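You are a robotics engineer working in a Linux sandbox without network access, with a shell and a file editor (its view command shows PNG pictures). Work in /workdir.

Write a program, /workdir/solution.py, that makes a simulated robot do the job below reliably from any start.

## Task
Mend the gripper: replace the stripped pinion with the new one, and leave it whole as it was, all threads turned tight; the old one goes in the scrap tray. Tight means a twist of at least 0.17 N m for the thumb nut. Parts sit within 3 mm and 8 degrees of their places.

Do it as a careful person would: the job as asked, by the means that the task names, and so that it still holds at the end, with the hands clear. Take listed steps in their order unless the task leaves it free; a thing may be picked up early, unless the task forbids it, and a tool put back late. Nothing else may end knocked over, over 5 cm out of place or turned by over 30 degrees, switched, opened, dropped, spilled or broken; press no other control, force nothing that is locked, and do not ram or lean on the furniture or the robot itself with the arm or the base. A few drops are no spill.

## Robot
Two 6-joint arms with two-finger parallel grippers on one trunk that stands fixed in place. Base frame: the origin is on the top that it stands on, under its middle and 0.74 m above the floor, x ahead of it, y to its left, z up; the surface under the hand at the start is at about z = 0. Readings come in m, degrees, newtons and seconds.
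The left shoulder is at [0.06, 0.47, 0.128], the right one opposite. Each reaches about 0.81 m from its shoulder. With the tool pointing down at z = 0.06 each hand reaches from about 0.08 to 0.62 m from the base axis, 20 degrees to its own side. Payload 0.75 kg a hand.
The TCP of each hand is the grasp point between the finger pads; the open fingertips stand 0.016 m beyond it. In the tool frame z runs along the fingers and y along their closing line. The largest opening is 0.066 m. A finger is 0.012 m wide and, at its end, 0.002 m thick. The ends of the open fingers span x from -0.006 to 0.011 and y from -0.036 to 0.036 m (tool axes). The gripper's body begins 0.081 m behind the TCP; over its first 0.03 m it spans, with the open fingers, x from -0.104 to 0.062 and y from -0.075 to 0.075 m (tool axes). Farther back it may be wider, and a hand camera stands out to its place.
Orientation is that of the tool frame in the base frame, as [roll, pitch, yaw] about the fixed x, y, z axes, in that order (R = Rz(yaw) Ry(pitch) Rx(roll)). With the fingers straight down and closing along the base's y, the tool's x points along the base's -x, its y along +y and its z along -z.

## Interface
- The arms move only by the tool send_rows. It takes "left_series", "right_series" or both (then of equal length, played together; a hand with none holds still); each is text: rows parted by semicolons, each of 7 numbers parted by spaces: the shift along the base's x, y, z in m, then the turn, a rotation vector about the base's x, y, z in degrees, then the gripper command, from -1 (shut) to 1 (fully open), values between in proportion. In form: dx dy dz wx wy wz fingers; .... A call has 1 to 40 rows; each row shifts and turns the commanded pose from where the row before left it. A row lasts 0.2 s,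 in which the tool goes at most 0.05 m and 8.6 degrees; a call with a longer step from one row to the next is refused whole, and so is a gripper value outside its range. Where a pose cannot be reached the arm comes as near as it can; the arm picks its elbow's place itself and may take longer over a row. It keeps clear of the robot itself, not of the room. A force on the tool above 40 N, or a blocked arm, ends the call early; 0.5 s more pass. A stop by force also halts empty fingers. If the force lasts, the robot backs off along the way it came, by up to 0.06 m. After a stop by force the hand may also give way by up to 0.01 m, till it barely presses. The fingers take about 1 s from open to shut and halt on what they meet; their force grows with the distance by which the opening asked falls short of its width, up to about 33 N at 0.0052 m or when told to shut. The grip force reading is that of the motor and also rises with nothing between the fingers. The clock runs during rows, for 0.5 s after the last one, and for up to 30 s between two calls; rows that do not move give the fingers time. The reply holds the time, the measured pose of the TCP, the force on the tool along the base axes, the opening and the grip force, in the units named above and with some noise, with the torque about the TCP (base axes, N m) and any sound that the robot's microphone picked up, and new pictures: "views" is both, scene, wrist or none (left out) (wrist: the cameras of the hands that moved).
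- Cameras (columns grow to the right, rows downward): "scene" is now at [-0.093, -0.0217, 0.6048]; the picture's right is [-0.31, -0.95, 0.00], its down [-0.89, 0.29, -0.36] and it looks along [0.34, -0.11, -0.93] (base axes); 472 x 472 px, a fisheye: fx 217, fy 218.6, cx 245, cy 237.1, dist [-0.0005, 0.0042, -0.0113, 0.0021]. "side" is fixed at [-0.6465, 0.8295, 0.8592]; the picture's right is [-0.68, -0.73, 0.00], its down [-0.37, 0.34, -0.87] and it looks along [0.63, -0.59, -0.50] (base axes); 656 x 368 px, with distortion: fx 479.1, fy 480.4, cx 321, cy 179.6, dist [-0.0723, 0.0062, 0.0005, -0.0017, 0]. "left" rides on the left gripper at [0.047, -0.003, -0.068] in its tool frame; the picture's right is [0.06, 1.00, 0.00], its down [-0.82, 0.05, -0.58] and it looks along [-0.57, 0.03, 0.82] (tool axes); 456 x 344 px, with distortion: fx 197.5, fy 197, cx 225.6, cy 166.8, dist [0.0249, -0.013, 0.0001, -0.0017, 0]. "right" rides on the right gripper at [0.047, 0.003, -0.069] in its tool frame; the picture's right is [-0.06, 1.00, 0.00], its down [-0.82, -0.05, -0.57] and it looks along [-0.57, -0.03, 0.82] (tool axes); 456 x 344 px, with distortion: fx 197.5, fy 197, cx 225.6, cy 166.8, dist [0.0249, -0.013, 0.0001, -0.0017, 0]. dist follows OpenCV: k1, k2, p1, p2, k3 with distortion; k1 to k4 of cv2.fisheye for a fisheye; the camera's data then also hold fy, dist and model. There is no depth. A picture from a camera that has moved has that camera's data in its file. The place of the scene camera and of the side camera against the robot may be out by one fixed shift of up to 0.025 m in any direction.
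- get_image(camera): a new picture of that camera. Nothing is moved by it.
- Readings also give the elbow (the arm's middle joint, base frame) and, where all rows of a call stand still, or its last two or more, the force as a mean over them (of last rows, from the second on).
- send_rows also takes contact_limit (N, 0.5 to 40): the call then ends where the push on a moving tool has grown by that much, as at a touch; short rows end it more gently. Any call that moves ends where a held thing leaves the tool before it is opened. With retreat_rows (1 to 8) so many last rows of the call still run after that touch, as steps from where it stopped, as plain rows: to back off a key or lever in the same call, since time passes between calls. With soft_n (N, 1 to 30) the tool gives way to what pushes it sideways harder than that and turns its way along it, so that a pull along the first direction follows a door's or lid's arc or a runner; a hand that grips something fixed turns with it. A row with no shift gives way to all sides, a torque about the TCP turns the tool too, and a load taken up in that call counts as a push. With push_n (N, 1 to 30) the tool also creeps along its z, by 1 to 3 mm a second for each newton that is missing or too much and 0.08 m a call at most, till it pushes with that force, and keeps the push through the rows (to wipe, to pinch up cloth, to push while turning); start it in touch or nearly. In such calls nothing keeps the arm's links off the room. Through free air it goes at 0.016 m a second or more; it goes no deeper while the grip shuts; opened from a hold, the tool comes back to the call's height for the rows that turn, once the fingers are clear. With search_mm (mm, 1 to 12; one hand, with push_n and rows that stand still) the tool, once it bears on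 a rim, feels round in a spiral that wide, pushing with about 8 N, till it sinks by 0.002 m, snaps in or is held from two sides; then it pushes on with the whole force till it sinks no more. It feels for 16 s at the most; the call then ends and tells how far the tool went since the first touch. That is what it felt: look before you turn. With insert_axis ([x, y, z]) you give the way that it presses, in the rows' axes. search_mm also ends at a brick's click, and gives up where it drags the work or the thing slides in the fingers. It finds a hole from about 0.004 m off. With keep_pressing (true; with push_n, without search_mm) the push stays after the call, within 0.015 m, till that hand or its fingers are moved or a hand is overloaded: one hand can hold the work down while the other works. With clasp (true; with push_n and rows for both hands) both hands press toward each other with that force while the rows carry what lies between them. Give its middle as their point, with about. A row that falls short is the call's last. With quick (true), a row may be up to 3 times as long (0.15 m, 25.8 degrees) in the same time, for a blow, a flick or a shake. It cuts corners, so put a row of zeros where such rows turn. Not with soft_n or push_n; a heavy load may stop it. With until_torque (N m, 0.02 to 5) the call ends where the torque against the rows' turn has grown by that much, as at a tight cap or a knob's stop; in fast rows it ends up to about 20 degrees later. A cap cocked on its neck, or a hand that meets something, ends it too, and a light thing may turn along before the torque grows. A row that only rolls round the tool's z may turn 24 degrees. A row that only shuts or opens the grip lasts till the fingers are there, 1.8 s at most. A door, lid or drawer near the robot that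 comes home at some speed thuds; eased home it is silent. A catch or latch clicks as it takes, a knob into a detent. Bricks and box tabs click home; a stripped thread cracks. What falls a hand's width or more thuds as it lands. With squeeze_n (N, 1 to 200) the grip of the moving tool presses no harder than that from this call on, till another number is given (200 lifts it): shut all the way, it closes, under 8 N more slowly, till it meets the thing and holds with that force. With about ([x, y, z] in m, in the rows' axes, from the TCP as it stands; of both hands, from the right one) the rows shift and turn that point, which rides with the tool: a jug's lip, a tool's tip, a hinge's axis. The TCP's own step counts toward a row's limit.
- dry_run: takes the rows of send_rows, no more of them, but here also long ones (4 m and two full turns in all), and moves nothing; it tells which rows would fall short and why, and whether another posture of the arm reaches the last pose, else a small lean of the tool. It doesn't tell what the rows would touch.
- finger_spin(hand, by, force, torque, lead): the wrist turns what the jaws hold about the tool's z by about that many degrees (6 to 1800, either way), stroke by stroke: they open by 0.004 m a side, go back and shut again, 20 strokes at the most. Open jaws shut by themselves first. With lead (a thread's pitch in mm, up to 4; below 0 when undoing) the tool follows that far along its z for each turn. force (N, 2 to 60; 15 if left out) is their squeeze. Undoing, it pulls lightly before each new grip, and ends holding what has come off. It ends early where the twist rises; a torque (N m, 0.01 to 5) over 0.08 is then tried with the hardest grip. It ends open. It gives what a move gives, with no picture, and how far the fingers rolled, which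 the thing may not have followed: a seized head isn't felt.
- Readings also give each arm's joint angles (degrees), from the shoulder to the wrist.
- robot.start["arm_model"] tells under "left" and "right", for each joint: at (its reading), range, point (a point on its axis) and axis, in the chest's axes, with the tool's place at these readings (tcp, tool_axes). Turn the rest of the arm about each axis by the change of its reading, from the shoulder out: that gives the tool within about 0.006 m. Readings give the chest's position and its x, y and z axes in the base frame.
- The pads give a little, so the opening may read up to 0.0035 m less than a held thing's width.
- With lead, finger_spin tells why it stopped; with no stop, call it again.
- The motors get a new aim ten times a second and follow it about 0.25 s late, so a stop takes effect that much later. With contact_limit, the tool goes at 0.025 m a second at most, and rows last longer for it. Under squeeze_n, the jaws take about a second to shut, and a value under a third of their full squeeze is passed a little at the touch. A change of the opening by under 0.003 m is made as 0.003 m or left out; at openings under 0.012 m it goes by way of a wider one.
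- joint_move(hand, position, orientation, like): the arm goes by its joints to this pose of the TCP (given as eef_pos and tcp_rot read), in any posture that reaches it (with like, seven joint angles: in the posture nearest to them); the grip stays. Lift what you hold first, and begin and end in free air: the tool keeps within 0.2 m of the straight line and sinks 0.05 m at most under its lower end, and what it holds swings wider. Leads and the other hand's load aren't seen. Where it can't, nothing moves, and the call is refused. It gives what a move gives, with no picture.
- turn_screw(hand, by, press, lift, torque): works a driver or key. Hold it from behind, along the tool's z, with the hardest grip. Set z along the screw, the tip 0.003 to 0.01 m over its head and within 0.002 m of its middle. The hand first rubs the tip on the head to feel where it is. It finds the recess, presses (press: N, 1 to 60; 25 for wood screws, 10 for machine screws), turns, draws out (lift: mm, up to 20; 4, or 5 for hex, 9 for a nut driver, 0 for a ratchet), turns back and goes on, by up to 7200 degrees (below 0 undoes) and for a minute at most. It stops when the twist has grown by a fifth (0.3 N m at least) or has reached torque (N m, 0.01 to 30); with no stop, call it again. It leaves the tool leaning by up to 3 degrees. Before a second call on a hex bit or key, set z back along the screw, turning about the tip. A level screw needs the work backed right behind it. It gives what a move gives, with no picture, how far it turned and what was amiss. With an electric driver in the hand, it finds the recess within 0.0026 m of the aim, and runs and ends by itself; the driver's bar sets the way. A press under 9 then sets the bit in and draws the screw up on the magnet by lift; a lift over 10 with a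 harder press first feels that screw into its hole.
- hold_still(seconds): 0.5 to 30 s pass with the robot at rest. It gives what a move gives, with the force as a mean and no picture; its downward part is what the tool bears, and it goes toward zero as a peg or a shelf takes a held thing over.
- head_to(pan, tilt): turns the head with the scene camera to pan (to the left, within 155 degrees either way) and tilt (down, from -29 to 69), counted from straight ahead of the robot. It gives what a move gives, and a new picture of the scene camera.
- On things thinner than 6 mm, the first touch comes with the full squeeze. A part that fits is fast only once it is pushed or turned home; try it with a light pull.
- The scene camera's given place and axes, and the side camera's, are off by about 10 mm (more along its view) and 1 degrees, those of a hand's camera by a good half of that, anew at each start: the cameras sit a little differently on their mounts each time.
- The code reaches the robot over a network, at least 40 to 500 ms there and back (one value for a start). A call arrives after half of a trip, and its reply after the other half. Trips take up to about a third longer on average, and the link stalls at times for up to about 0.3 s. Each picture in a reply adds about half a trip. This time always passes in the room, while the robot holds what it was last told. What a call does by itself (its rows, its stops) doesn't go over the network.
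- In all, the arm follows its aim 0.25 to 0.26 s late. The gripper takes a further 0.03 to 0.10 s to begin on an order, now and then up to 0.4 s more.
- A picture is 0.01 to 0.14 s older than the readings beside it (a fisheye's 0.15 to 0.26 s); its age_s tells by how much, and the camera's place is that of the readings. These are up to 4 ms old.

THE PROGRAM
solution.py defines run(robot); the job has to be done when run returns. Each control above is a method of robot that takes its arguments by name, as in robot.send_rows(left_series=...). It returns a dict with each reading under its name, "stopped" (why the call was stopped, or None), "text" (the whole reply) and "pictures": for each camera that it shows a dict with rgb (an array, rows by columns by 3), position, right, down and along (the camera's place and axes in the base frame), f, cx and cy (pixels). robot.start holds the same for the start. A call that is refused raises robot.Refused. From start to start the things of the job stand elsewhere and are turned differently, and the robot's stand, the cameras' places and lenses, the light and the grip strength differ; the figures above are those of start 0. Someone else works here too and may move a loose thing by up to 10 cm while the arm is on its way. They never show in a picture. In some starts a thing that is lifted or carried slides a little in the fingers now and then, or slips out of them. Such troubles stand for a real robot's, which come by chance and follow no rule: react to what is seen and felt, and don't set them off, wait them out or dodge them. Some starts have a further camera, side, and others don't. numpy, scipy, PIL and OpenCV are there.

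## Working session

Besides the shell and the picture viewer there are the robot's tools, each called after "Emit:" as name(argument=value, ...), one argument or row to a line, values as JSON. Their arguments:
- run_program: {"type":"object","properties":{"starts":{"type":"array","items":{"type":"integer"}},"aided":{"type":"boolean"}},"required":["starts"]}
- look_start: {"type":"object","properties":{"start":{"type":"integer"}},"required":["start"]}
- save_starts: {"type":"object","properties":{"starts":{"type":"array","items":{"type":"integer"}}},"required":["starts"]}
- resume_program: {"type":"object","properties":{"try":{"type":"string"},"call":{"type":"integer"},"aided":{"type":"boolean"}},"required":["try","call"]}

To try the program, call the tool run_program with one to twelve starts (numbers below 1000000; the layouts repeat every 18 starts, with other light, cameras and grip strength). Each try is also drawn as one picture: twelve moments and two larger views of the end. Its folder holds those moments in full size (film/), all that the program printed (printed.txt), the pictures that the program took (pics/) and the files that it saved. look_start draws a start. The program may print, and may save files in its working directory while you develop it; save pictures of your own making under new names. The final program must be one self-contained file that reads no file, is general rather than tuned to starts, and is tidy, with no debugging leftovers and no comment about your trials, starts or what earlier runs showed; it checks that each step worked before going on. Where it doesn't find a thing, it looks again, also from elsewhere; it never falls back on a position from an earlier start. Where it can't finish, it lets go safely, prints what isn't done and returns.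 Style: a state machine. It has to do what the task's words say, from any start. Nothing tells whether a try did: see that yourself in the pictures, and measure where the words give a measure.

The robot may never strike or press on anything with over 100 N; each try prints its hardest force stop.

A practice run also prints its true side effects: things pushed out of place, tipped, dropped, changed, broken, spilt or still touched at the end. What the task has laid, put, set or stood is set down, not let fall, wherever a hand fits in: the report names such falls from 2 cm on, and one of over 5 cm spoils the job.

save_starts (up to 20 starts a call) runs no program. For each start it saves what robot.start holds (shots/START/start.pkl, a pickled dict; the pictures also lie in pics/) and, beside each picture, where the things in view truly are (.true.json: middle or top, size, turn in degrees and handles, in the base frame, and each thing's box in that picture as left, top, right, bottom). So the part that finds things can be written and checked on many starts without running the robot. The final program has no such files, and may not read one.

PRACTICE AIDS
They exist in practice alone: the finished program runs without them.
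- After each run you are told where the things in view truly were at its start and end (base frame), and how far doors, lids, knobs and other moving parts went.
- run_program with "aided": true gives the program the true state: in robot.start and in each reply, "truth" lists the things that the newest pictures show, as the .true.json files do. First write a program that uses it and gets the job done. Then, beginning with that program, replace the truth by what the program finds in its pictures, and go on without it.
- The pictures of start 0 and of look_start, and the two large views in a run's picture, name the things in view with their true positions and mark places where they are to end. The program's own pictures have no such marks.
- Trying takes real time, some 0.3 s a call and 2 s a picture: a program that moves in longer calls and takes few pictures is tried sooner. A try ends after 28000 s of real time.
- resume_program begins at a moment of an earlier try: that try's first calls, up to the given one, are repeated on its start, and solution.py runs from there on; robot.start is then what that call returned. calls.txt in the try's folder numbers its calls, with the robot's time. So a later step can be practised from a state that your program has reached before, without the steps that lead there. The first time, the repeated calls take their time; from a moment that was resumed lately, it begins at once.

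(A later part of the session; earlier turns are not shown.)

```bash
cd /workdir; cat src/10_vision.py src/20_models.py
```

```text
import cv2
import numpy as np
from scipy.spatial import ConvexHull
from scipy.spatial.transform import Rotation

X, Y, Z = np.eye(3)


# ---------------------------------------------------------------- geometry

def rot(vector):
    return Rotation.from_rotvec(vector, degrees=True).as_matrix()


def turn_of(matrix):
    return Rotation.from_matrix(matrix[:3, :3]).as_rotvec(degrees=True)


def pose(place=(0, 0, 0), axes=None):
    matrix = np.eye(4)
    matrix[:3, 3] = place
    if axes is not None:
        matrix[:3, :3] = axes
    return matrix


def inv(matrix):
    return pose(-matrix[:3, :3].T @ matrix[:3, 3], matrix[:3, :3].T)


def apply(matrix, points):
    return np.asarray(points, float) @ matrix[:3, :3].T + matrix[:3, 3]


def unit(vectors):
    return vectors / np.maximum(np.linalg.norm(vectors, axis=-1, keepdims=True), 1e-9)


def circle(x, y, z, radius, count, phase=0.0):
    angles = np.radians(phase) + np.arange(count) * 2 * np.pi / count
    return np.c_[x + radius * np.cos(angles), y + radius * np.sin(angles), np.full(count, z)]


def rectangle(x0, x1, y0, y1, z):
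    return np.array([(x0, y0, z), (x1, y0, z), (x1, y1, z), (x0, y1, z)], float)


class Shape:
    """Edge samples, to be matched in pictures, and convex solids, which hide things."""

    def __init__(self, step=1.3):
        self.step = step
        self.rows = np.zeros((0, 8))      # point, tangent, radius of a round flank, weight
        self.solids = []

    def line(self, a, b, radius=0.0, weight=1.0):
        a, b = np.array(a, float), np.array(b, float)
        count = max(1, int(np.linalg.norm(b - a) / self.step))
        points = a + np.outer((np.arange(count) + 0.5) / count, b - a)
        rest = np.tile([*unit(b - a), radius, weight], (count, 1))
        self.rows = np.vstack([self.rows, np.c_[points, rest]])

    def loop(self, corners, weight=1.0):
        for a, b in zip(corners, np.roll(corners, -1, axis=0)):
            self.line(a, b, weight=weight)

    def ring(self, x, y, z, radius, weight=1.0):
        points = circle(x, y, z, radius, max(12, int(2 * np.pi * radius / self.step)))
        tangents = unit(np.cross(Z, points - (x, y, z)))
        self.rows = np.vstack([self.rows, np.c_[points, tangents, np.tile([0, weight], (len(points), 1))]])

    def rod(self, a, b, radius, weight=1.0):
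        self.line(a, b, radius, weight)
        self.line(a, b, -radius, weight)

    def solid(self, *point_sets):
        planes = ConvexHull(np.vstack(point_sets)).equations
        self.solids.append(planes[np.unique(planes.round(4), axis=0, return_index=True)[1]])

    def prism(self, lower, upper, weight=1.0):
        self.solid(lower, upper)
        self.loop(lower, weight)
        self.loop(upper, weight)
        for a, b in zip(lower, upper):
            self.line(a, b, weight=weight)

    def box(self, x0, x1, y0, y1, z0, z1, weight=1.0):
        self.prism(rectangle(x0, x1, y0, y1, z0), rectangle(x0, x1, y0, y1, z1), weight)

    def cylinder(self, x, y, z0, z1, radius, weight=1.0):
        self.solid(circle(x, y, z0, radius, 18), circle(x, y, z1, radius, 18))
        self.ring(x, y, z0, radius, weight)
        self.ring(x, y, z1, radius, weight)
        self.rod((x, y, z0), (x, y, z1), radius, weight)

    def add(self, other, where=np.eye(4)):
        rows = other.rows.copy()
        rows[:, :3] = apply(where, rows[:, :3])
        rows[:, 3:6] = rows[:, 3:6] @ where[:3, :3].T
        self.rows = np.vstack([self.rows, rows])
        self.solids += [planes @ inv(where) for planes in other.solids]
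        return self

    def contour(self, in_camera):
        """The edge samples and their tangents in the camera's frame."""
        points = apply(in_camera, self.rows[:, :3])
        tangents = self.rows[:, 3:6] @ in_camera[:3, :3].T
        radius = self.rows[:, 6:7]
        across = points - tangents * np.sum(points * tangents, axis=1, keepdims=True)
        sine = np.minimum(abs(radius) / np.maximum(np.linalg.norm(across, axis=1, keepdims=True), 1e-6), 1)
        side = unit(np.cross(tangents, points))
        return points + radius * np.sqrt(1 - sine ** 2) * side - abs(radius) * sine * unit(across), tangents

    def hides(self, in_camera, points, margin):
        """Which points of the camera's frame lie behind the solids, grown by margin."""
        if not self.solids or not len(points):
            return np.zeros(len(points), bool)
        planes = np.vstack(self.solids) @ inv(in_camera)
        starts = np.cumsum([0] + [len(s) for s in self.solids[:-1]])
        slope = (points @ planes[:, :3].T).astype(np.float32)
        slope[slope == 0] = 1e-9
        cut = (margin - planes[:, 3]).astype(np.float32) / slope
        enter = np.maximum.reduceat(np.where(slope < 0, cut, 0), starts, axis=1)
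        leave = np.minimum.reduceat(np.where(slope > 0, cut, 1), starts, axis=1)
        return (enter < leave).any(axis=1)


# ---------------------------------------------------------------- pictures

class View:
    """One picture with its lens."""

    def __init__(self, picture):
        self.rgb = np.ascontiguousarray(picture["rgb"])
        self.size = np.array(self.rgb.shape[1::-1])
        self.focal = np.array([picture["f"], picture.get("fy", picture["f"])])
        self.centre = np.array([picture["cx"], picture["cy"]])
        self.dist = np.array(picture.get("dist", np.zeros(5)), float)
        self.fisheye = picture.get("model") == "fisheye"
        self.given = pose(1000 * np.array(picture["position"]), Rotation.from_matrix(
            np.array([picture["right"], picture["down"], picture["along"]]).T).as_matrix())
        self.smooth = cv2.GaussianBlur(self.rgb.astype(np.float32), (0, 0), 0.7)

    def project(self, points):
        points = np.atleast_2d(points)
        flat = points[:, :2] / np.maximum(points[:, 2:], 1e-3)
        square = np.sum(flat ** 2, axis=1, keepdims=True)
        if self.fisheye:
            angle = np.arctan(np.sqrt(square))
            bent = angle * (1 + sum(k * angle ** (2 * i + 2) for i, k in enumerate(self.dist)))
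            return self.centre + self.focal * unit(flat) * bent
        k1, k2, p1, p2, k3 = self.dist
        square = np.minimum(square, 3.0)
        x, y = flat[:, :1], flat[:, 1:]
        skew = np.c_[2 * p1 * x * y + p2 * (square + 2 * x * x), p1 * (square + 2 * y * y) + 2 * p2 * x * y]
        return self.centre + self.focal * (flat * (1 + square * (k1 + square * (k2 + square * k3))) + skew)

    def rays(self, pixels):
        pixels = np.array(pixels, float).reshape(-1, 1, 2)
        lens = np.array([[self.focal[0], 0, self.centre[0]], [0, self.focal[1], self.centre[1]], [0, 0, 1]])
        undistort = cv2.fisheye.undistortPoints if self.fisheye else cv2.undistortPoints
        flat = undistort(pixels, lens, self.dist).reshape(-1, 2)
        return unit(np.c_[flat, np.ones(len(flat))])

    def inside(self, pixels, border=3):
        return np.all((pixels >= border) & (pixels < self.size - border), axis=-1)

    def colours(self, pixels):
        pixels = np.atleast_2d(pixels).astype(np.float32)
        grid = pixels if pixels.ndim == 3 else pixels[:, None]
        found = cv2.remap(self.smooth, grid, None, cv2.INTER_LINEAR, borderMode=cv2.BORDER_REPLICATE)
        return found.reshape(*pixels.shape[:-1], 3)

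    def edges(self, pixels, normals, reach):
        """Along each normal: the offset and the clarity (0 to 1) of every edge within reach."""
        offsets = np.arange(-reach - 1.5, reach + 1.6, 0.5)
        line = pixels[:, None] + offsets[None, :, None] * normals[:, None]
        along = (normals[:, ::-1] * (1, -1))[:, None]
        profile = sum(self.colours(line + k * along) for k in (-1, 0, 1)) / 3
        slope = np.linalg.norm(profile[:, 2:] - profile[:, :-2], axis=2)
        twist = np.linalg.norm(self.colours(line + along) - self.colours(line - along), axis=2)[:, 2:-2] / 2
        left, middle, right = slope[:, :-2], slope[:, 1:-1], slope[:, 2:]
        peak = (middle > left) & (middle >= right)
        shift = 0.25 * (left - right) / np.minimum(left - 2 * middle + right, -1e-6)
        floor = 4.0 + 0.05 * profile[:, 2:-2].mean(axis=2)
        clarity = middle ** 2 / (middle ** 2 + floor ** 2 + 4 * twist ** 2)
        return offsets[2:-2] + np.clip(shift, -0.5, 0.5), np.where(peak, clarity, 0) ** 2


def outline(view, shape, in_camera, keep=slice(None)):
    """The shape's edge samples: in the camera's frame, as pixels, and their normals in the picture."""
    points, tangents = (part[keep] for part in shape.contour(in_camera))
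    pixels = view.project(points)
    along = unit(view.project(points + 0.05 * tangents) - pixels)
    return points, pixels, along[:, ::-1] * (1, -1)


def visible(view, shape, in_camera, screens):
    points, tangents = shape.contour(in_camera)
    keep = np.flatnonzero((points[:, 2] > 15) & view.inside(view.project(points)) & (shape.rows[:, 7] > 0)
                          & (abs(np.sum(unit(points) * tangents, axis=1)) < 0.985))
    for screen, where, margin in [*screens, (shape, in_camera, -0.15)]:
        keep = keep[~screen.hides(where, points[keep], margin)]
    return keep


class Fit:
    def __init__(self, in_camera, support=0.0, count=0, spread=np.full(6, 99.0)):
        self.pose = in_camera     # the shape in the camera's frame
        self.support = support    # the share of its visible edges that the picture confirms
        self.count = count        # how many edge samples are confirmed
        self.spread = spread      # standard error of the turn and of the shift


def fit_shape(view, shape, guess, frame, sigma, screens=(), reaches=(5, 3, 2, 1.5, 1.5), start=None):
    """Move the shape from its guess till its edges lie on those of the picture.

    sigma says how far the guess may be out: three turns about, and three shifts along, the axes of frame.
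    """
    weights = 1 / np.array(sigma, float) ** 2
    now = guess if start is None else start
    result = Fit(now)
    for reach in reaches:
        keep = visible(view, shape, now, screens)
        if len(keep) < 8:
            return Fit(now)
        points, pixels, normals = outline(view, shape, now, keep)
        offsets, clarity = view.edges(pixels, normals, reach)
        local = apply(inv(frame), points)
        moves = [np.radians(np.cross(axis, local)) for axis in (X, Y, Z)] + [X, Y, Z]
        jacobian = np.stack([np.sum((view.project(points + 0.01 * move @ frame[:3, :3].T) - pixels) * normals, axis=1)
                             for move in moves], axis=1) / 0.01
        gone = inv(frame) @ now @ inv(guess) @ frame
        gone = np.r_[turn_of(gone), gone[:3, 3]]
        step = np.zeros(6)
        rows = np.arange(len(keep))
        for width in reach * np.array([0.6, 0.45, 0.35, 0.3]):
            misses = offsets - (jacobian @ step)[:, None]
            scores = clarity / (1 + (misses / width) ** 2) ** 2
            best = scores.argmax(axis=1)
            trust = scores[rows, best] * shape.rows[keep, 7] / max(width, 0.6) ** 2
            normal = jacobian.T @ (jacobian * trust[:, None]) + np.diag(weights)
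            step = step + np.linalg.solve(normal, jacobian.T @ (trust * misses[rows, best]) - weights * (gone + step))
        now = frame @ pose(step[3:], rot(step[:3])) @ inv(frame) @ now
        good = (abs(misses[rows, best]) < 0.8) & (clarity[rows, best] > 0.15)
        result = Fit(now, good.mean(), int(good.sum()), np.sqrt(np.diag(np.linalg.inv(normal))))
    return result


def slide_shape(view, shape, guess, screens, reach):
    """The guess, shifted across the picture by up to reach pixels to where most of its edges are found."""
    keep = visible(view, shape, guess, screens)
    if len(keep) < 8:
        return guess
    keep = keep[::1 + len(keep) // 500]
    points, pixels, normals = outline(view, shape, guess, keep)
    offsets, clarity = view.edges(pixels, normals, round(reach * 1.45))
    clarity = cv2.GaussianBlur(clarity.astype(np.float32), (0, 0), 2.5, sigmaY=0.01)
    steps = np.arange(-reach, reach + 1.0)
    shifts = np.stack(np.meshgrid(steps, steps), axis=-1).reshape(-1, 2)
    columns = np.round(2 * (shifts @ normals.T) + (clarity.shape[1] - 1) / 2).astype(int)
    best = shifts[clarity[np.arange(len(keep)), np.clip(columns, 0, clarity.shape[1] - 1)].sum(axis=1).argmax()]
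    return pose((*(best * np.median(points[:, 2]) / view.focal), 0)) @ guess


# ---------------------------------------------------------------- the things (mm; origin under the middle, z up)

STUD_X = 36.0           # the studs stand on either side of the shaft
DECK = 74.0             # top of the housing
SHAFT_TOP, STUD_TOP, JAW_TOP = 117.0, 126.0, 151.5
TEETH = 14
RACK_PITCH = 2 * np.pi
LEAFLET_WIDTH, LEAFLET_HEIGHT, LEAFLET_LEAN = 420.0, 302.0, 28.5
TIP = 16.0              # fingertips beyond the TCP
PAD_X = 2.5             # middle of the finger pads, along the tool's x


def pin_shape(radius, tip_radius, bottom, top):
    shape = Shape()
    shape.solid(circle(0, 0, bottom, radius, 12), circle(0, 0, top - 2, radius, 12), circle(0, 0, top, tip_radius, 12))
    shape.rod(bottom * Z, (top - 2) * Z, radius)
    shape.ring(0, 0, top, tip_radius)
    return shape


def fixture_shape():
    half = Shape()
    half.box(-15.7, 15.7, 54.4, 81.0, DECK, 89.6)
    jaw = [(60.3, 89.6), (80.9, 89.6), (80.9, 102.1), (67.1, JAW_TOP), (60.3, JAW_TOP)]
    half.prism(*[np.array([(x, y, z) for y, z in jaw]) for x in (-9.7, 9.7)])
    half.box(-8.9, 8.9, 57.4, 60.3, 120.2, JAW_TOP)
    half.solid(*[rectangle(-23.8, -16.5, -27.8, 79.8, z) for z in (DECK, 81.9)])
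    for z in (DECK, 81.9):
        half.line((-23.8, -27.8, z), (-23.8, 79.8, z))
    for y in (-27.8, 79.8):
        half.line((-23.8, y, 81.9), (-16.5, y, 81.9))
    for y in RACK_PITCH * np.arange(-3.5, 8):
        for side in (-1, 1):
            half.line((-12.0, y + side * 0.7, 81.9), (-16.5, y + side * 2.4, 81.9))
    half.prism(circle(STUD_X, 0, DECK, 6.95, 6), circle(STUD_X, 0, 106, 6.95, 6))
    half.add(pin_shape(3.0, 2.0, 106, STUD_TOP), pose(STUD_X * X))
    shape = Shape(1.9)
    core = [rectangle(-42.6, 42.6, -81.5, 81.5, z) for z in (41, DECK - 3)]
    bulge = unit(np.array([way for way in np.ndindex(3, 3, 3) if way != (1, 1, 1)]) - 1.0)
    shape.solid(*[corner + 3 * bulge for corner in np.vstack(core)])
    for lower, upper in zip(*core):
        shape.rod(lower, upper, 3)
    for corners in core:
        for a, b in zip(corners, np.roll(corners, 1, axis=0)):
            shape.rod(a, b, 3)
    shape.box(-63.5, 63.5, -73.6, 73.6, 0, 7.7)
    return shape.add(half).add(half, pose(axes=rot(180 * Z))).add(pin_shape(4.0, 2.6, DECK, SHAFT_TOP))


def plate_shape():
    shape = Shape()
    shape.box(-49, 49, -19.9, 19.9, 0, 8)
    for x, radius in ((-STUD_X, 3.8), (0, 4.9), (STUD_X, 3.8)):
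        shape.ring(x, 0, 8, radius)
    return shape


def nut_shape():
    shape = Shape(0.9)
    shape.cylinder(0, 0, 0, 9.4, 6.55)
    shape.cylinder(0, 0, 9.4, 20, 12.5)
    shape.ring(0, 0, 20, 3.35)
    return shape


def bush_shape():
    shape = Shape(0.9)
    shape.cylinder(0, 0, 0, 11.4, 10.0)
    shape.ring(0, 0, 11.4, 4.4)
    return shape


def pinion_shape():
    """A tooth points along x."""
    tooth, lower = Shape(0.9), np.array([(11.5, -1.85, 0), (16, -0.8, 0), (16, 0.8, 0), (11.5, 1.85, 0)])
    upper = lower + 8 * Z
    tooth.solid(lower, upper)
    for k in range(3):
        tooth.line(upper[k], upper[k + 1])
        tooth.line(lower[k], lower[k + 1], weight=0.4)
    for k in (1, 2):
        tooth.line(lower[k], upper[k], weight=0.6)
    shape = Shape(0.9)
    shape.solid(circle(0, 0, 0, 11.5, TEETH), circle(0, 0, 8, 11.5, TEETH))
    shape.cylinder(0, 0, 8, 20, 8.95)
    shape.ring(0, 0, 20, 4.25)
    for k in range(TEETH):
        shape.add(tooth, pose(axes=rot(k * 360 / TEETH * Z)))
    return shape


def tray_shape():
    shape = Shape(2.0)
    shape.solid(rectangle(-63, 63, -48, 48, 0), rectangle(-63, 63, -48, 48, 4))
    for half_turn in (np.eye(4), pose(axes=rot(180 * Z))):
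        walls = Shape(2.0)
        walls.solid(*[rectangle(61.5, 65, -50, 50, z) for z in (0, 32)])
        walls.solid(*[rectangle(-65, 65, 46.5, 50, z) for z in (0, 32)])
        for inset, z in ((0, 32), (3.5, 32), (0, 0)):
            walls.line((65 - inset, -42, z), (65 - inset, 42, z))
            walls.line((-57, 50 - inset, z), (57, 50 - inset, z))
        shape.add(walls, half_turn)
    return shape


def leaflet_shape(inset=0.0, step=6.0):
    """A line round the leaflet, that far inside its edge; the origin is the middle of its foot."""
    shape, side = Shape(step), LEAFLET_WIDTH / 2 - inset
    shape.loop(rectangle(inset, LEAFLET_HEIGHT - inset, -side, side, 0) @ rot((90 - LEAFLET_LEAN) * Y))
    return shape


def fingers_shape(gap):
    """The robot's own fingers in the tool's frame."""
    shape = Shape(0.9)
    for side in (1, -1):
        finger = Shape(0.9)
        finger.line((-1.4, 0.2, TIP), (-22.5, 5.85, -45))
        finger.line((-1.4, 0.2, TIP), (8.6, 0.2, TIP), weight=3)
        finger.line((8.6, 1.75, TIP), (16.0, 17, -20))
        shape.add(finger, pose((0, side * gap / 2, 0), np.diag([1.0, side, 1.0])))
    return shape


def finger_corners(gap):
    blade = [(-1.3, 0, TIP), (8.7, 0, TIP), (-1.3, 2, TIP), (8.7, 2, TIP),
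             (-26, 6, -55), (23, 6, -45), (23, 28, -45), (-26, 28, -55)]
    root = [(x, y, z) for x, z in ((-19, -40), (18, -30), (28, -45), (28, -80), (-19, -80)) for y in (4, 40)]
    return [(np.array(points) + (0, gap / 2, 0)) * (1, side, 1) for side in (1, -1) for points in (blade, root)]


def fingers_bulk(gap):
    shape = Shape()
    for corners in finger_corners(gap):
        shape.solid(corners)
    return shape


def skin(solids, spacing):
    """Points all over the faces of convex solids, given by their corners."""
    points = [np.vstack(solids)]
    for corners in solids:
        for a, b, c in corners[ConvexHull(corners).simplices]:
            count = 1 + int(np.linalg.norm([b - a, c - a, c - b], axis=1).max() / spacing)
            u, v = np.nonzero(np.add.outer(range(count + 1), range(count + 1)) <= count)
            points.append(a + (np.outer(u, b - a) + np.outer(v, c - a)) / count)
    points = np.vstack(points)
    return points[np.unique(np.round(points / spacing), axis=0, return_index=True)[1]]


BODY = skin([np.vstack([rectangle(*box[:4], z) for z in box[4:]]) for box in (
    (-40, 35, -76, 76, -115, -80), (-40, 40, -40, 40, -240, -115),
    (-105, -40, -26, 26, -140, -88), (34, 63, -16, 16, -92, -60))], 10.0)
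```

```bash
cd /workdir; cat src/25_map.py src/40_bench.py src/50_eyes.py
```

```text
# ---------------------------------------------------------------- the table from above

CELL = 2.5
CELLS = np.stack(np.meshgrid(np.arange(-100, 650, CELL), np.arange(-560, 560, CELL), indexing="ij"), axis=-1)


def blur(image, millimetres):
    return cv2.GaussianBlur(image.astype(np.float32), (0, 0), millimetres / CELL)


def disc(millimetres):
    return cv2.getStructuringElement(cv2.MORPH_ELLIPSE, (int(millimetres / CELL) | 1,) * 2)


class Chart:
    """A picture, laid flat on a level plane; screens (shape, pose in the camera's frame, margin) are left out."""

    def __init__(self, view, camera, height=0.0, screens=()):
        points = apply(inv(camera), np.c_[CELLS.reshape(-1, 2), np.full(CELLS.size // 2, height)])
        pixels = view.project(points).reshape(CELLS.shape)
        self.tone = np.log(view.colours(pixels) + 8)
        ahead = points[:, 2] > (0.2 if view.fisheye else 0.55) * np.linalg.norm(points, axis=1)
        self.seen = view.inside(pixels) & ahead.reshape(CELLS.shape[:2])
        coarse = self.seen[::3, ::3].copy()
        points = points.reshape(*CELLS.shape[:2], 3)[::3, ::3]
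        for screen, where, margin in screens:
            coarse[coarse] = ~screen.hides(where, points[coarse], margin)
        self.seen &= np.kron(coarse, np.ones((3, 3), bool))[:self.seen.shape[0], :self.seen.shape[1]]
        table = self.seen & (abs(CELLS - (200, 0)) < (260, 420)).all(axis=2)
        self.tone -= np.median(self.tone[table], axis=0) if table.any() else 0

    def blobs(self, tint, width, count=6):
        """Patches of a tint, narrower than width, the clearest first: (strength, middle, direction in degrees)."""
        level = blur(np.maximum(self.tone @ np.array(tint, float), -0.3), 2.0)
        ground = cv2.erode(np.where(self.seen, level, np.float32(9)), disc(width))
        ground = cv2.dilate(np.where(self.seen, ground, np.float32(-9)), disc(width))
        excess = np.where(self.seen, level - ground, 0)
        strength, found = blur(excess, width / 6), []
        for _ in range(count):
            peak = np.unravel_index(strength.argmax(), strength.shape)
            if strength[peak] < 0.04:
                break
            labels = cv2.connectedComponents((blur(excess, width / 12) > 0.55 * strength[peak]).astype(np.uint8))[1]
            distance = np.linalg.norm(CELLS - CELLS[peak], axis=2)
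            patch = (labels == labels[peak]) & (distance < 1.5 * width)
            if labels[peak] and patch.sum() > 3:
                length = np.linalg.eigh(np.cov(CELLS[patch].T))[1][:, 1]
                found.append((strength[peak], CELLS[patch].mean(axis=0), np.degrees(np.arctan2(*length[::-1]))))
                strength[patch] = 0
            strength[distance < 0.55 * width] = 0
        return found

    def free_room(self):
        """For each cell, how far the bare table extends round it."""
        tone = blur(self.tone, 3.0)
        slope = np.sqrt(sum(np.sum(part ** 2, axis=2) for part in np.gradient(tone, axis=(0, 1))))
        bare = self.seen & (slope < 0.045) & (np.ptp(tone, axis=2) < 0.2) & (tone.mean(axis=2) > -0.75)
        specks = cv2.morphologyEx((~bare).astype(np.uint8), cv2.MORPH_OPEN, np.ones((2, 2), np.uint8))
        return CELL * cv2.distanceTransform(np.pad(1 - specks, 1), cv2.DIST_L2, 5)[1:-1, 1:-1]


# ---------------------------------------------------------------- what stands where

DARK, WHITE, BLUE = (-0.33, -0.33, -0.33), (0.4, 0.35, 0.25), (-1, 0, 1)
RED, YELLOW = (1, -1, 0), (0.6, 0.4, -1)
TRAY_FLOOR = 4.0
FAR, WIDE = 440.0, 410.0        # how far ahead and to either side the hands work


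class Thing:
    """A loose thing: how it looks, and where it was last seen."""

    def __init__(self, name, shape, size, tint):
        self.name, self.shape, self.tint = name, shape, tint
        self.size = np.array(size, float)
        self.round = size[0] == size[1]
        self.pose = None

    @property
    def middle(self):
        return apply(self.pose, self.size[2] / 2 * Z)


class Part(Thing):
    """A part of the gripper: how it is held, and how it goes on its pin."""

    def __init__(self, name, shape, size, tint, seat, pin_top, width, tips, ahead=2.0, spins=24):
        super().__init__(name, shape, size, tint)
        self.seat, self.pin_top = pose(seat), pin_top
        self.width = width      # across the faces that the fingers take
        self.tips = tips        # height of the fingertips over its underside
        self.ahead = ahead      # where it lies along the tool's x
        self.spins = spins      # in how many evenly spaced directions it may go on
        self.where = "seat"     # or "loose", "hand", "tray", "lost"
        self.rise = 0.0         # how far above its seat it sits on the pin
        self.hold = None        # its pose in the tool's frame

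    @property
    def opening(self):
        return self.width + 14

    @property
    def on_pin(self):
        return shifted(self.seat, self.rise * Z)

    def grip(self, yaw, lean=0.0):
        """The tool's pose on the part, in the part's frame."""
        height = self.tips + 4 + 6 * abs(np.sin(np.radians(lean)))
        return pose(height * Z, rot(yaw * Z) @ rot(lean * Y) @ DOWN) @ pose((-self.ahead, 0, 4 - TIP))


def tilt(matrix, axis=Z):
    """By how many degrees the pose's z leans from the axis."""
    return np.degrees(np.arccos(np.clip(matrix[:3, 2] @ axis, -1, 1)))


def heading(matrix):
    return np.degrees(np.arctan2(matrix[1, 0], matrix[0, 0]))


def block(where, x0, x1, y0, y1, z0, z1):
    low, high = np.array([(x0, y0, z0), (x1, y1, z1)], float)
    return inv(where @ pose((low + high) / 2)), (high - low) / 2


def box_distance(points, half):
    """The least distance of the points from a box about the origin; below zero inside it."""
    beyond = abs(points) - half
    return (np.linalg.norm(np.maximum(beyond, 0), axis=1) + np.minimum(beyond.max(axis=1), 0)).min()


class Bench:
    """The table and the things on it."""

    def __init__(self):
        nut, pinion = nut_shape(), pinion_shape()
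        self.nuts = [Part(name, nut, (25, 25, 20), DARK, (x, 0, 114), STUD_TOP, 25, 6, ahead=0.7)
                     for name, x in (("far thumb nut", STUD_X), ("near thumb nut", -STUD_X))]
        self.plate = Part("bridge plate", plate_shape(), (98, 39.8, 8), BLUE, (0, 0, 106), STUD_TOP, 39.8, 1,
                          ahead=3.0, spins=1)
        self.bush = Part("bush", bush_shape(), (20, 20, 11.4), YELLOW, (0, 0, 94), SHAFT_TOP, 20, 1.5)
        self.old, self.new = (Part(name, pinion, (32, 32, 20), tint, (0, 0, DECK), SHAFT_TOP, 17.9, 10, spins=TEETH)
                              for name, tint in (("stripped pinion", YELLOW), ("new pinion", WHITE)))
        self.new.where = "lost"
        self.parts = [*self.nuts, self.plate, self.bush, self.old, self.new]
        self.tray = Thing("scrap tray", tray_shape(), (130, 100, 32), RED)
        self.bare_fixture = fixture_shape()
        self.fixture = self.leaflet = None

    def assembly(self, without=None):
        """The fixture with the parts that are on it."""
        shape = Shape().add(self.bare_fixture)
        for part in self.parts:
            if part.where == "seat" and part is not without:
                shape.add(part.shape, part.on_pin)
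        return shape

    def place_of(self, part):
        return self.fixture @ part.on_pin if part.where == "seat" else part.pose

    @staticmethod
    def beneath(part, other):
        """Whether the part is one that the other rests on when both are in their seats."""
        return other is not None and part.where == "seat" and part.seat[2, 3] < other.seat[2, 3] \
            and other.where in ("seat", "hand")

    def blocks(self, without=None):
        """Boxes round all that the hand must keep off."""
        blocks = [block(pose(axes=rot(-13 * Y)), -24, 24, -24, 24, 0, 700), block(np.eye(4), -48, 48, -48, 48, 0, 45),
                  block(self.fixture, -46, 46, -85, 85, 0, DECK), block(self.fixture, -64, 64, -74, 74, 0, 8)]
        for side in (1, -1):
            half = self.fixture @ pose(axes=rot((90 - 90 * side) * Z))
            blocks += [block(half, *box) for box in ((-16, 16, 54, 81, DECK, 90), (-10, 10, 57, 81, 90, 122),
                                                     (-10, 10, 57, 75, 122, JAW_TOP), (29, 43, -6, 6, DECK, 106),
                                                     (33, 39, -3, 3, 106, STUD_TOP))]
            blocks.append(block(pose((60, 470 * side, 0)), -200, 105, -105, 105, 0, 130))
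            if self.tray.pose is not None:
                half = self.tray.pose @ pose(axes=rot((90 - 90 * side) * Z))
                blocks += [block(half, 59, 68, -53, 53, 0, 33), block(half, -68, 68, 44, 53, 0, 33)]
        if self.leaflet is not None:
            blocks.append(block(self.leaflet @ pose(axes=rot(LEAFLET_LEAN * Y)), -8, 200, -222, 222, 0, 315))
        for part in self.parts:
            if part is not without and part.where in ("seat", "loose", "tray") and not self.beneath(part, without):
                x, y = part.size[:2] / 2 * (0.85 if part.round else 1)
                where = self.place_of(part)
                blocks.append(block(where, -x, x, -y, y, 0, part.size[2]))
        return blocks

    def crowding(self, tools, gap, without=None):
        """For each pose of the tool, a cost that grows as the hand nears things; infinite where it can't be."""
        blocks, costs = self.blocks(without), np.zeros(len(tools))
        for points, wanted in ((skin(finger_corners(gap), 4.0), 10.0), (BODY, 24.0)):
            middle = points.mean(axis=0)
            extent = np.linalg.norm(points - middle, axis=1).max()
            for index, tool in enumerate(tools):
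                gaps = [apply(tool, points)[:, 2].min() if points is BODY else wanted]
                for inward, half in blocks:
                    if box_distance(apply(inward @ tool, [middle]), half) < extent + wanted:
                        gaps.append(box_distance(apply(inward @ tool, points), half))
                gaps = np.array(gaps)
                costs[index] += np.inf if gaps.min() < -2.5 else 30 * np.sum(np.maximum(1 - gaps / wanted, 0) ** 2)
        return costs


# ---------------------------------------------------------------- seeing

class Eyes:
    """Keeps the bench's picture of things, and the hands' poses, in line with what the cameras show."""

    def __init__(self, robot, bench):
        self.robot, self.bench = robot, bench
        self.scene = None                   # the newest picture of the head's camera
        self.scene_shift = np.zeros(3)      # by how much that camera's given place is out

    def overview(self, pan=0):
        self.scene = View(self.robot.head_to(pan=pan, tilt=69)["pictures"]["scene"])

    def look_round(self, find):
        """Take overviews in several directions till the finder sees its thing; tells whether it did."""
        for pan in (0, 25, -25):
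            self.overview(pan)
            if find():
                return True
        return False

    def scene_chart(self, height=0.0):
        camera = shifted(self.scene.given, self.scene_shift)
        return Chart(self.scene, camera, height, self.fixture_screen(camera, 6))

    def fixture_screen(self, camera, margin):
        if self.bench.fixture is None:
            return []
        return [(self.bench.assembly(), inv(camera) @ self.bench.fixture, margin)]

    def find_fixture(self):
        """Find the fixture in the overview by its blue plate; tells whether it was seen."""
        shape, seen_from, fits = self.bench.assembly(), inv(self.scene.given), []
        for _, place, direction in self.scene_chart(114).blobs(BLUE, 60, 4):
            guess = seen_from @ pose((*place, 0), rot(((direction + 90) % 180 - 90) * Z))
            fits.append(fit_shape(self.scene, shape, guess, seen_from @ pose((*place, 90)), (1, 1, 6, 20, 20, 20),
                                  reaches=(4, 3, 2, 1.5)))
        best = max(fits, key=lambda fit: fit.support, default=None)
        if best is None or best.support < 0.38:
            return False
        found = self.scene.given @ best.pose
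        middle = apply(found, 90 * Z)
        self.bench.fixture = pose((*middle[:2], 0), rot(heading(found) * Z))
        self.scene_shift = (90 - middle[2]) * Z
        return True

    def find_tray(self):
        for strength, place, direction in self.scene_chart(20).blobs(RED, 130, 1):
            if strength > 0.4:
                self.bench.tray.pose = pose((*place, 0), rot(direction * Z))
                return True
        return False

    def find_leaflet(self):
        """Find the leaflet in the overview by its white margin; tells whether it was seen."""
        view, camera = self.scene, shifted(self.scene.given, self.scene_shift)
        places = np.mgrid[180:520:10, -260:261:10, :1].reshape(3, -1).T
        rim, guesses = leaflet_shape(step=30).rows, []
        inward = unit(np.cross(rim[:, 3:6], rot(LEAFLET_LEAN * Y) @ X))
        for yaw in range(-30, 31, 4):
            lines = [(rim[:, :3] + inset * inward) @ rot(-yaw * Z) + places[:, None] for inset in (6, -14)]
            pixels = [view.project(apply(inv(camera), line.reshape(-1, 3))).reshape(len(places), -1, 2) for line in lines]
            inner, outer = (np.log(view.colours(spots).mean(axis=2) + 8) for spots in pixels)
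            contrast = (np.clip(inner - outer, -0.2, 0.2) * (outer > np.log(45))).mean(axis=1)
            guesses.append((contrast.max(), inv(camera) @ pose(places[contrast.argmax()], rot(yaw * Z))))
        guesses.sort(key=lambda pair: -pair[0])
        best = max((fit_shape(view, leaflet_shape(), guess, guess, (1, 1, 4, 15, 15, 6), self.fixture_screen(camera, 3),
                              (6, 4, 3, 2, 1.5)) for _, guess in guesses[:3]), key=lambda fit: fit.support)
        if best.support > 0.6:
            ray, facing = camera[:3, :3] @ best.pose[:3, 3], rot(heading(camera @ best.pose) * Z)
            self.bench.leaflet = pose(camera[:3, 3] - ray * camera[2, 3] / ray[2], facing)
        return best.support > 0.6

    def bare_table(self, chart):
        """Leave out of the chart what the leaflet covers and what lies beyond the hands' ground."""
        if self.bench.leaflet is not None:
            x, y = np.moveaxis((CELLS - self.bench.leaflet[:2, 3]) @ self.bench.leaflet[:2, :2], -1, 0)
            chart.seen &= (x < -6) | (abs(y) > LEAFLET_WIDTH / 2 + 12 + 0.4 * x)
        chart.seen &= (CELLS[..., 0] > -30) & (CELLS[..., 0] < FAR) & (abs(CELLS[..., 1]) < WIDE)
        return chart

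    def hints(self, part):
        """Places in the overview that look like the part."""
        chart = self.bare_table(self.scene_chart(part.size[2] / 2))
        return [place for strength, place, _ in chart.blobs(part.tint, part.size[1] + 14, 5)
                if strength > 0.06 and not self.taken(place, part)]

    def taken(self, place, part):
        return any(other is not part and other.where in ("loose", "tray")
                   and np.linalg.norm(other.middle[:2] - place) < 14 for other in self.bench.parts)

    def hand_screens(self, hand):
        held = [(part.shape, inv(hand.mount) @ part.hold, 2.0) for part in self.bench.parts if part.where == "hand"]
        return hand.screens() + held

    def track(self, hand, view, far_off=False):
        """Correct the hand's pose by how its camera sees the fixture; tells whether it was seen."""
        shape, screens = self.bench.assembly(), self.hand_screens(hand)
        guess, best = inv(hand.camera) @ self.bench.fixture, Fit(None)

        def tried(near, start, reaches):
            fit = fit_shape(view, shape, near, inv(hand.mount), [3] * 3 + [12] * 3, screens, reaches, start)
            return max(best, fit, key=lambda fit: fit.support * (fit.count > 120))

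        trials = [((0, 0, 0), 8), ((0, 0, 0), 24)]
        if far_off:
            trials += [(shift, 24) for radius in (30, 55) for shift in circle(0, 0, 0, radius, radius // 5)]
        for shift, reach in trials:
            moved = guess @ pose(shift)
            best = tried(moved, slide_shape(view, shape, moved, screens, reach), (8, 6, 4, 3, 2, 1.5)[2 * (reach == 8):])
            for _ in range(3 * (0.3 < best.support < 0.7)):     # the racks' teeth also match a pitch or two further on
                before = best
                for side in (-1, 1):
                    best = tried(moved, before.pose @ pose(side * RACK_PITCH * Y), (4, 3, 2, 1.5))
                if best.support < before.support + 0.02:
                    break
            if best.support > 0.52:
                break
        if best.support > 0.38:
            hand.correct(self.bench.fixture @ inv(best.pose) @ inv(hand.mount))
        return best.support > 0.38

    def anchor(self, hand):
        """Let the hand's own readings say where the fixture stands, rather than the head's camera."""
        shift = -hand.error[:3, 3] * (1, 1, 0)
        hand.error = shifted(hand.error, shift)
        self.bench.fixture = shifted(self.bench.fixture, shift)
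        self.scene_shift = self.scene_shift + shift

    def match(self, hand, view, thing, guess, sigma, reach, screens):
        """Fit a thing near its guessed pose; gives the fit and the pose that it means."""
        seen_from = inv(hand.camera)
        frame = seen_from @ pose(apply(guess, thing.size[2] / 2 * Z))
        start = slide_shape(view, thing.shape, seen_from @ guess, screens, reach) if reach else None
        fit = fit_shape(view, thing.shape, seen_from @ guess, frame, sigma, screens, start=start)
        return fit, hand.camera @ fit.pose

    def see_again(self, hand, view, thing, reach=12):
        """Look for a loose thing close to where it was; tells whether it is there."""
        screens = self.hand_screens(hand) + self.fixture_screen(hand.camera, 1.5)
        fit, found = self.match(hand, view, thing, thing.pose, (3, 3, 8, 12, 12, 4), reach, screens)
        if fit.support > 0.45 and fit.count > 40:
            thing.pose = found
            return True
        return False

    def spot(self, hand, view, part):
        """Look for a loose part anywhere in the picture; tells whether it is there."""
        screens = self.hand_screens(hand) + self.fixture_screen(hand.camera, 2.5)
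        chart = self.bare_table(Chart(view, hand.camera, part.size[2] / 2, screens))
        best = 0.5, None
        for _, place, direction in chart.blobs(part.tint, part.size[1] + 14, 4):
            if self.taken(place, part) or np.linalg.norm(place - hand.camera[:2, 3]) > 260:
                continue
            for guess in self.ways_to_lie(part, place, direction):
                fit, found = self.match(hand, view, part, guess, (6, 6, 10, 12, 12, 4), 6, screens)
                if fit.support > best[0] and fit.count > 60:
                    best = fit.support, found
                if best[0] > 0.72:
                    break
        if best[1] is not None:
            part.pose, part.where = best[1], "loose"
        return best[1] is not None

    @staticmethod
    def ways_to_lie(part, place, direction):
        if not part.round and part.pose is not None:
            direction += 180 * round((heading(part.pose) - direction) / 180)
        spins = (0, 9, 17) if part.spins == TEETH else (0,)
        for lean in (np.zeros(3), *circle(0, 0, 0, 28, 8)):
            for spin in spins:
                height = part.size[2] / 2 + part.size[1] / 2 * np.sin(np.radians(np.linalg.norm(lean)))
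                yield pose((*place, height), rot(lean) @ rot((direction + spin) * Z)) @ pose(-part.size[2] / 2 * Z)

    def see_on_pin(self, hand, view, part, anywhere=False):
        """Measure how high a part sits on its pin; tells whether it is there."""
        screens = self.hand_screens(hand) + [(self.bench.assembly(part), inv(hand.camera) @ self.bench.fixture, -0.3)]
        rises = np.arange(0, part.pin_top - part.seat[2, 3], 2.5) if anywhere else part.rise + np.array((0, -2.5, 2.5))
        fits = [self.match(hand, view, part, shifted(self.bench.fixture @ part.seat, rise * Z),
                           (1, 1, 3, 0.3, 0.3, 3), 0, screens) for rise in rises]
        fit, found = max(fits, key=lambda pair: pair[0].support)
        if fit.support > 0.4:
            part.rise = found[2, 3] - part.seat[2, 3]
        return fit.support > 0.4

    def see_hold(self, hand, view, part):
        """Measure how a part lies between the fingers; tells whether it was seen there."""
        seen_from, screens = inv(hand.mount), hand.screens()
        frame = seen_from @ pose(apply(part.hold, part.size[2] / 2 * Z))
        guess, spin = seen_from @ part.hold, 6 if part.round else 1
        fits = [fit_shape(view, part.shape, guess, frame, (0.7, 3, spin, 2.5, 0.5, 2.5), screens, (3, 2, 1.5, 1.5))]
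        if fits[0].support < 0.6:
            fits.append(fit_shape(view, part.shape, guess, frame, (1, 10, spin, 6, 0.7, 6), screens,
                                  start=slide_shape(view, part.shape, guess, screens, 16)))
        best = max(fits, key=lambda fit: fit.support)
        if best.support > 0.4:
            part.hold = hand.mount @ best.pose
        return best.support > 0.4
```

```bash
cd /workdir; cat dev/log.py dev/build.sh dev/lg.sh dev/seg.sh dev/fits.py dev/ov.py dev/lay.py; ls dev runs
```

```text
# ---- dev logging
import pickle, time, traceback, functools
np.set_printoptions(precision=2, suppress=True, linewidth=200)
LOG = []
LOGF = open('log.txt', 'w')
NCALL = [0]
def note(*a):
    print(*a, file=LOGF, flush=True)
def _look2(self):
    reply = self.robot.get_image(camera=self.side)
    v = View(reply["pictures"][self.side])
    B = JOB[0].bench if JOB else None
    v.rec = dict(picture=reply["pictures"][self.side], side=self.side, reading=self.reading.copy(), error=self.error.copy(), mount=self.mount.copy(), gap=self.gap, truth=reply.get('truth'), t=self.reply['t'], fits=[], n=len(LOG), tag=STATE[0],
                 bench=None if B is None else dict(fixture=B.fixture, leaflet=B.leaflet, tray=B.tray.pose, parts=[(p.where, p.pose, p.rise, p.hold) for p in B.parts]))
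    LOG.append(v.rec)
    note('  look', len(LOG)-1, self.side, 't', self.reply['t'])
    if reply.get('truth'):
        note('    truth', [(t['name'][:9], [round(1000*c) for c in t['centre']], t.get('yaw'), t.get('tilt')) for t in reply['truth'] if 'centre' in t and t['name'].split()[-1] in ('nut', 'pinion', 'plate', 'bush', 'spacer')])
    return v
Hand.look = _look2
_take = Hand.take
def _take2(self, reply):
    _take(self, reply)
    s = self.side
    note('    t %.1f' % reply['t'], s[0], 'p', self.tool[:3, 3].round(1), 'r', turn_of(self.tool[:3, :3] @ DOWN.T).round(1), 'gap %.1f' % self.gap, 'gf', reply[s + '_grip_force'], 'F', reply[s + '_wrist_force'], 'tw %.2f' % self.twist(), 'q5', reply[s + '_joint angles'][6], (reply['stopped'] or '')[:150])
    extra = [l for l in reply['text'].split('\n') if not l.startswith(('t:', 'left_', 'right_', 'chest', 'head pan')) and 'joints allow' not in l and l.strip() and not l.startswith('stopped')]
    if extra: note('      TEXT', ' | '.join(extra))
Hand.take = _take2
def dump():
    pickle.dump(LOG, open('log.pkl', 'wb'))
JOB, STATE = [], ['']
_fit_shape = fit_shape
FITS = []
def fit_shape(view, shape, *a, **k):
    f = _fit_shape(view, shape, *a, **k); FITS.append(f); return f
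def _wrap_eye(name):
    f = getattr(Eyes, name)
    def g(self, hand, view, *a, **k):
        FITS.clear(); t0 = time.process_time()
        r = f(self, hand, view, *a, **k)
        part = a[0] if a and isinstance(a[0], Thing) else None
        sup = [(round(x.support, 2), x.count) for x in sorted(FITS, key=lambda x: -x.support)[:3]]
        if name == 'track': info = ('err', hand.error[:3, 3], turn_of(hand.error)); T = self.bench.fixture
        elif name == 'see_hold': info = ('hold', part.hold[:3, 3], turn_of(part.hold @ pose(axes=DOWN))); T = hand.tool @ part.hold
        elif name == 'see_on_pin': info = ('rise %.2f' % part.rise,); T = self.bench.fixture @ part.on_pin
        else: info = ('at', part.pose[:3, 3], 'tilt %.1f yaw %.1f' % (tilt(part.pose), heading(part.pose))) if part.pose is not None else (); T = part.pose
        note('   ', name, part.name if part else '', r, str(sup).replace('np.float64', ''), len(FITS), *info, '%.1fs' % (time.process_time() - t0))
        if T is not None: view.rec['fits'].append((name, part.name if part else 'fixture', r, inv(hand.camera) @ T))
        view.rec['tool'] = hand.tool
        return r
    setattr(Eyes, name, g)
for _n in ('track', 'see_again', 'spot', 'see_on_pin', 'see_hold'): _wrap_eye(_n)
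_overview = Eyes.overview
def _overview2(self, pan=0):
    pic = self.robot.head_to(pan=pan, tilt=69)["pictures"]["scene"]; self.scene = View(pic)
    LOG.append(dict(picture=pic, n=len(LOG), side='scene', tag=STATE[0], shift=self.scene_shift, fits=[])); note('  look', len(LOG)-1, 'scene')
Eyes.overview = _overview2
def _snapshot(job):
    B = job.bench
    return dict(t=max(h.reply['t'] for h in job.hands), state=STATE[0], hands=[dict(error=h.error, lead=h.lead.copy(), bias=h.bias.copy(), grip=h.grip, aim=h.aim, mount=h.mount) for h in job.hands],
                hand=None if job.hand is None else job.hands.index(job.hand), plan=[(B.parts.index(p), g) for p, g in job.plan], fixture=B.fixture, leaflet=B.leaflet, tray=B.tray.pose, shift=job.eyes.scene_shift,
                parts=[{k: v for k, v in vars(p).items() if k in ('where', 'pose', 'rise', 'hold')} for p in B.parts], extra={k: v for k, v in vars(job).items() if k in ('friction', 'surveyed')}, calls=NCALL[0])
SNAPS = []
def _wrap_state(name):
    f = getattr(Job, name)
    @functools.wraps(f)
    def g(self):
        STATE[0] = name; SNAPS.append(_snapshot(self))
        note('STATE', len(SNAPS)-1, name, self.plan[0][0].name if self.plan else '', self.plan[0][1] if self.plan else '', 't', SNAPS[-1]['t'], 'calls', NCALL[0])
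        try: return f(self)
        except Exception as e:
            note('TROUBLE', name, repr(e)); raise
    setattr(Job, name, g)
for _n in 'survey register take_off unscrew pick_up lift park scrap fit release screw tighten finish recover give_up locate carry'.split():
    if hasattr(Job, _n): _wrap_state(_n)
class _Counting:
    def __init__(s, robot): s._r = robot
    def __getattr__(s, k):
        v = getattr(s._r, k)
        if k in ('start', 'Refused'): return v
        def g(**kw): NCALL[0] += 1; return v(**kw)
        return g
RESUME = None
def run(robot):
    t0 = time.time()
    try:
        job = Job(_Counting(robot)); JOB.append(job)
        if RESUME:
            s = pickle.load(open(f'/workdir/runs/{RESUME[0]}/snaps.pkl', 'rb'))[RESUME[1]]; B = job.bench
            for h, d in zip(job.hands, s['hands']): vars(h).update(d)
            for p, d in zip(B.parts, s['parts']): vars(p).update(d)
            job.hand = None if s['hand'] is None else job.hands[s['hand']]; job.plan = [(B.parts[i], g) for i, g in s['plan']]
            B.fixture, B.leaflet, B.tray.pose, job.eyes.scene_shift = s['fixture'], s['leaflet'], s['tray'], s['shift']; vars(job).update(s['extra'])
            NCALL[0] += s['calls']; job.eyes.overview()
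            job.survey = getattr(job, RESUME[2] if len(RESUME) > 2 else s['state'])
        job.run()
        print('left', len(job.plan), 'looks', len(LOG), 'calls', NCALL[0], 'real %.0f' % (time.time() - t0), 'cpu %.0f' % time.process_time())
    except Exception:
        note(traceback.format_exc()); print(traceback.format_exc()[-700:])
    finally:
        dump(); pickle.dump(SNAPS, open('snaps.pkl', 'wb'))
#!/bin/bash
# build.sh [extra files]: concatenates src and the extra files into solution.py
cd /workdir; cat src/*.py "$@" > solution.py; python3 -m py_compile solution.py
#!/bin/bash
# lg.sh RUN [pattern to drop]: condensed log
grep -v "^    t \|^  look\|truth" /workdir/runs/$1*/log.txt | cut -c1-${2:-170}
#!/bin/bash
# seg.sh RUN fromState toState [name pattern for truth]: the log between two STATE numbers
awk "/^STATE $2 /{f=1} /^STATE $3 /{f=0} f" /workdir/runs/$1/log.txt | python3 -c "
import sys,re,ast
pat=sys.argv[1]
for l in sys.stdin:
    l=l.rstrip()
    if l.strip().startswith('truth'):
        t=[x for x in ast.literal_eval(l.strip()[6:]) if pat and pat in x[0]]
        if t: print('    T',*[f'{x[1]} {x[2]} {x[3]}' for x in t])
    elif l.strip().startswith('look'): print(l.split(' t ')[0],end='')
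    else: print(re.sub(r' gf [\d.]+| q5 [-\d.]+|np.float64','',l)[:150])
" "$4"
"""fits.py RUN...: for each lowering in fit: estimated against true place of the part, and how high it ended"""
exec(open('/workdir/dev/lib.py').read())
for run in sys.argv[1:]:
    L=load(run); prev=None
    for r in L:
        if r['side']=='scene' or r['tag']!='fit' or not r.get('truth'): continue
        B=r['bench']; k=[i for i,p in enumerate(B['parts']) if p[0]=='hand'][0]; name=['thumb nut','thumb nut','bridge plate','brass bush','stripped pinion','new pinion'][k]
        h=[f for f in r['fits'] if f[0]=='see_hold']
        if not h: continue
        T=inv(B['fixture'])@r['tool']@r['mount']@h[0][3]
        seatx=[36,-36,0,0,0,0][k]; H=[20,20,8,11.4,20,20][k]
        fx=np.array([t['centre'] for t in L[0]['truth']+L[1]['truth']+L[3]['truth'] if t['name']=='bridge plate'][0])*1000
        ts=[t for t in r['truth'] if t['name']==name and 'centre' in t]
        if not ts: continue
        t=min(ts,key=lambda t:np.linalg.norm(1000*np.array(t['centre'][:2])-fx[:2]-(seatx,0)))
        print(run[-3:],r['n'],r['side'][0],name[:9],'est',apply(T,H/2*Z)-(seatx,0,0),'tilt %.1f'%tilt(T),'spin %.1f'%((heading(T)+360/28)%(360/14)-360/28),'true',1000*np.array(t['centre'])-(fx[0]+seatx,fx[1],0),t['tilt'],'spin %.0f'%((t['yaw']+90+360/28)%(360/14)-360/28))
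"""ov.py RUN cols scale half idx...: crops round the fingertips with the logged fits drawn (half=0: whole picture)"""
exec(open('/workdir/dev/lib.py').read())
def bench_of(rec):
    B=Bench(); b=rec['bench']; B.fixture,B.leaflet,B.tray.pose=b['fixture'],b['leaflet'],b['tray']
    for p,(w,P,r,h) in zip(B.parts,b['parts']): p.where,p.pose,p.rise,p.hold=w,P,r,h
    return B
class FakeHand(Hand):
    def __init__(s,rec): s.reading,s.error,s.mount,s.gap,s.side=rec['reading'],rec['error'].copy(),rec['mount'],rec['gap'],rec['side']
def picture(rec,sc,half,extra=(),gamma=.6,logged=True):
    v=View(rec['picture']); im=(255*(v.rgb[...,::-1]/255.)**gamma).astype(np.uint8)
    im=cv2.resize(im,None,fx=sc,fy=sc,interpolation=cv2.INTER_CUBIC if sc>1 else cv2.INTER_AREA); items=list(extra)
    if rec['side']!='scene':
        B=bench_of(rec); names={p.name:p.shape for p in [*B.parts,B.tray]}
        if logged: items+=[(B.bare_fixture if n=='fixture' else names[n],T,(0,255,0) if ok else (0,0,255)) for f,n,ok,T in rec['fits'] if n!='fixture' or logged>1]
    for shape,T,col in items:
        keep=visible(v,shape,T,screens_of(rec) if rec['side']!='scene' else [])
        for p in v.project(shape.contour(T)[0][keep]): cv2.circle(im,tuple(((p+.5)*sc).astype(int)),0 if sc<3 else 1,col,-1)
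    if half and rec['side']!='scene':
        c=((v.project(apply(inv(rec['mount']),[(0,0,18)]))[0])*sc).astype(int); h=int(half*sc)
        im=cv2.copyMakeBorder(im,h,h,h,h,0)[c[1]:c[1]+2*h,c[0]:c[0]+2*h]
    if rec['side']!='scene': im=im[::-1,::-1].copy()
    cv2.putText(im,str(rec['n'])+' '+rec.get('tag',''),(4,14),0,0.5,(0,255,255),1); return im
if __name__=='__main__':
    L=load(sys.argv[1]); idx=[]
    for a in sys.argv[5:]: idx+=list(range(len(L)))[slice(*[int(x) if x else None for x in a.split(':')])] if ':' in a else [int(a)]
    grid([picture(L[i],float(sys.argv[3]),int(sys.argv[4])) for i in idx],int(sys.argv[2]))
import json,glob,numpy as np,cv2
def things(st):
    T={}
    for f in glob.glob(f'/workdir/shots/{st}/pics/*.true.json'):
        for t in json.load(open(f))['things']:
            if 'centre' in t: T[t['name']]=t
            elif 'top' in t and t['name'] not in T: T[t['name']]=dict(t,centre=t['top'],tilt=0)
    return T
if __name__=='__main__':
    ims=[]
    for st in range(18):
        T=things(st); im=np.full((300,400,3),255,np.uint8)
        P=lambda x,y:(int(200-y*400),int(270-x*400))
        def box(c,s,yaw,col):
            a=np.radians(yaw); R=np.array([[np.cos(a),-np.sin(a)],[np.sin(a),np.cos(a)]])
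            cv2.polylines(im,[np.array([P(*(np.array(c[:2])+R@np.array([i*s[0]/2,j*s[1]/2]))) for i,j in((1,1),(1,-1),(-1,-1),(-1,1))])],True,col,1)
        for sg in (1,-1): cv2.circle(im,P(.06,sg*.47),int(.56*400),(200,200,200))
        cv2.circle(im,P(0,0),16,(0,0,0))
        c=T['bridge plate']['centre']; box(c,(.127,.169),0,(255,0,0))
        for n,col in (('scrap tray',(0,0,255)),('leaflet',(0,150,0)),('new pinion',(0,0,0))):
            if n in T: box(T[n]['centre'],T[n]['size'],T[n]['yaw'],col)
        cv2.putText(im,str(st),(5,20),0,.7,(0,0,0),2); cv2.rectangle(im,(0,0),(399,299),(0,0,0)); ims.append(im)
        print(st,c[:2],[(T[n]['centre'][:2],T[n]['yaw'],T[n]['tilt']) if n in T else None for n in ('new pinion','scrap tray','leaflet')],[k for k in T if k not in('new pinion','scrap tray','leaflet','bridge plate','thumb nut','stripped pinion')])
    cv2.imwrite('/tmp/m.png',np.vstack([np.hstack(ims[i:i+4] + [np.full((300,400,3),255,np.uint8)]*(4-len(ims[i:i+4]))) for i in range(0,18,4)]))
dev:
base0.py
build.sh
bundle.py
exp1.py
exp2.py
exp3.py
exp4.py
fits.py
kin0.py
lay.py
lg.sh
lib.py
log.py
lv.py
models0.py
mont.py
mounts.pkl
ov.py
seg.sh
sol017.py
track.py
vis.py

runs:
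002_start0
003_start13
003_start7
004_start14
004_start6
005_start14
005_start2
005_start6
005_start8
006_start13
007_start13
008_start13
009_start7
010_start7
011_start7
012_start7
013_start7
015_start13
015_start7
016_start0
016_start13
016_start16
016_start5
016_start7
016_start9
017_start100
017_start101
017_start102
017_start103
017_start104
017_start105
017_start106
017_start107
017_start108
017_start109
017_start110
017_start111
018_start100
018_start101
018_start104
018_start105
018_start107
018_start110
```

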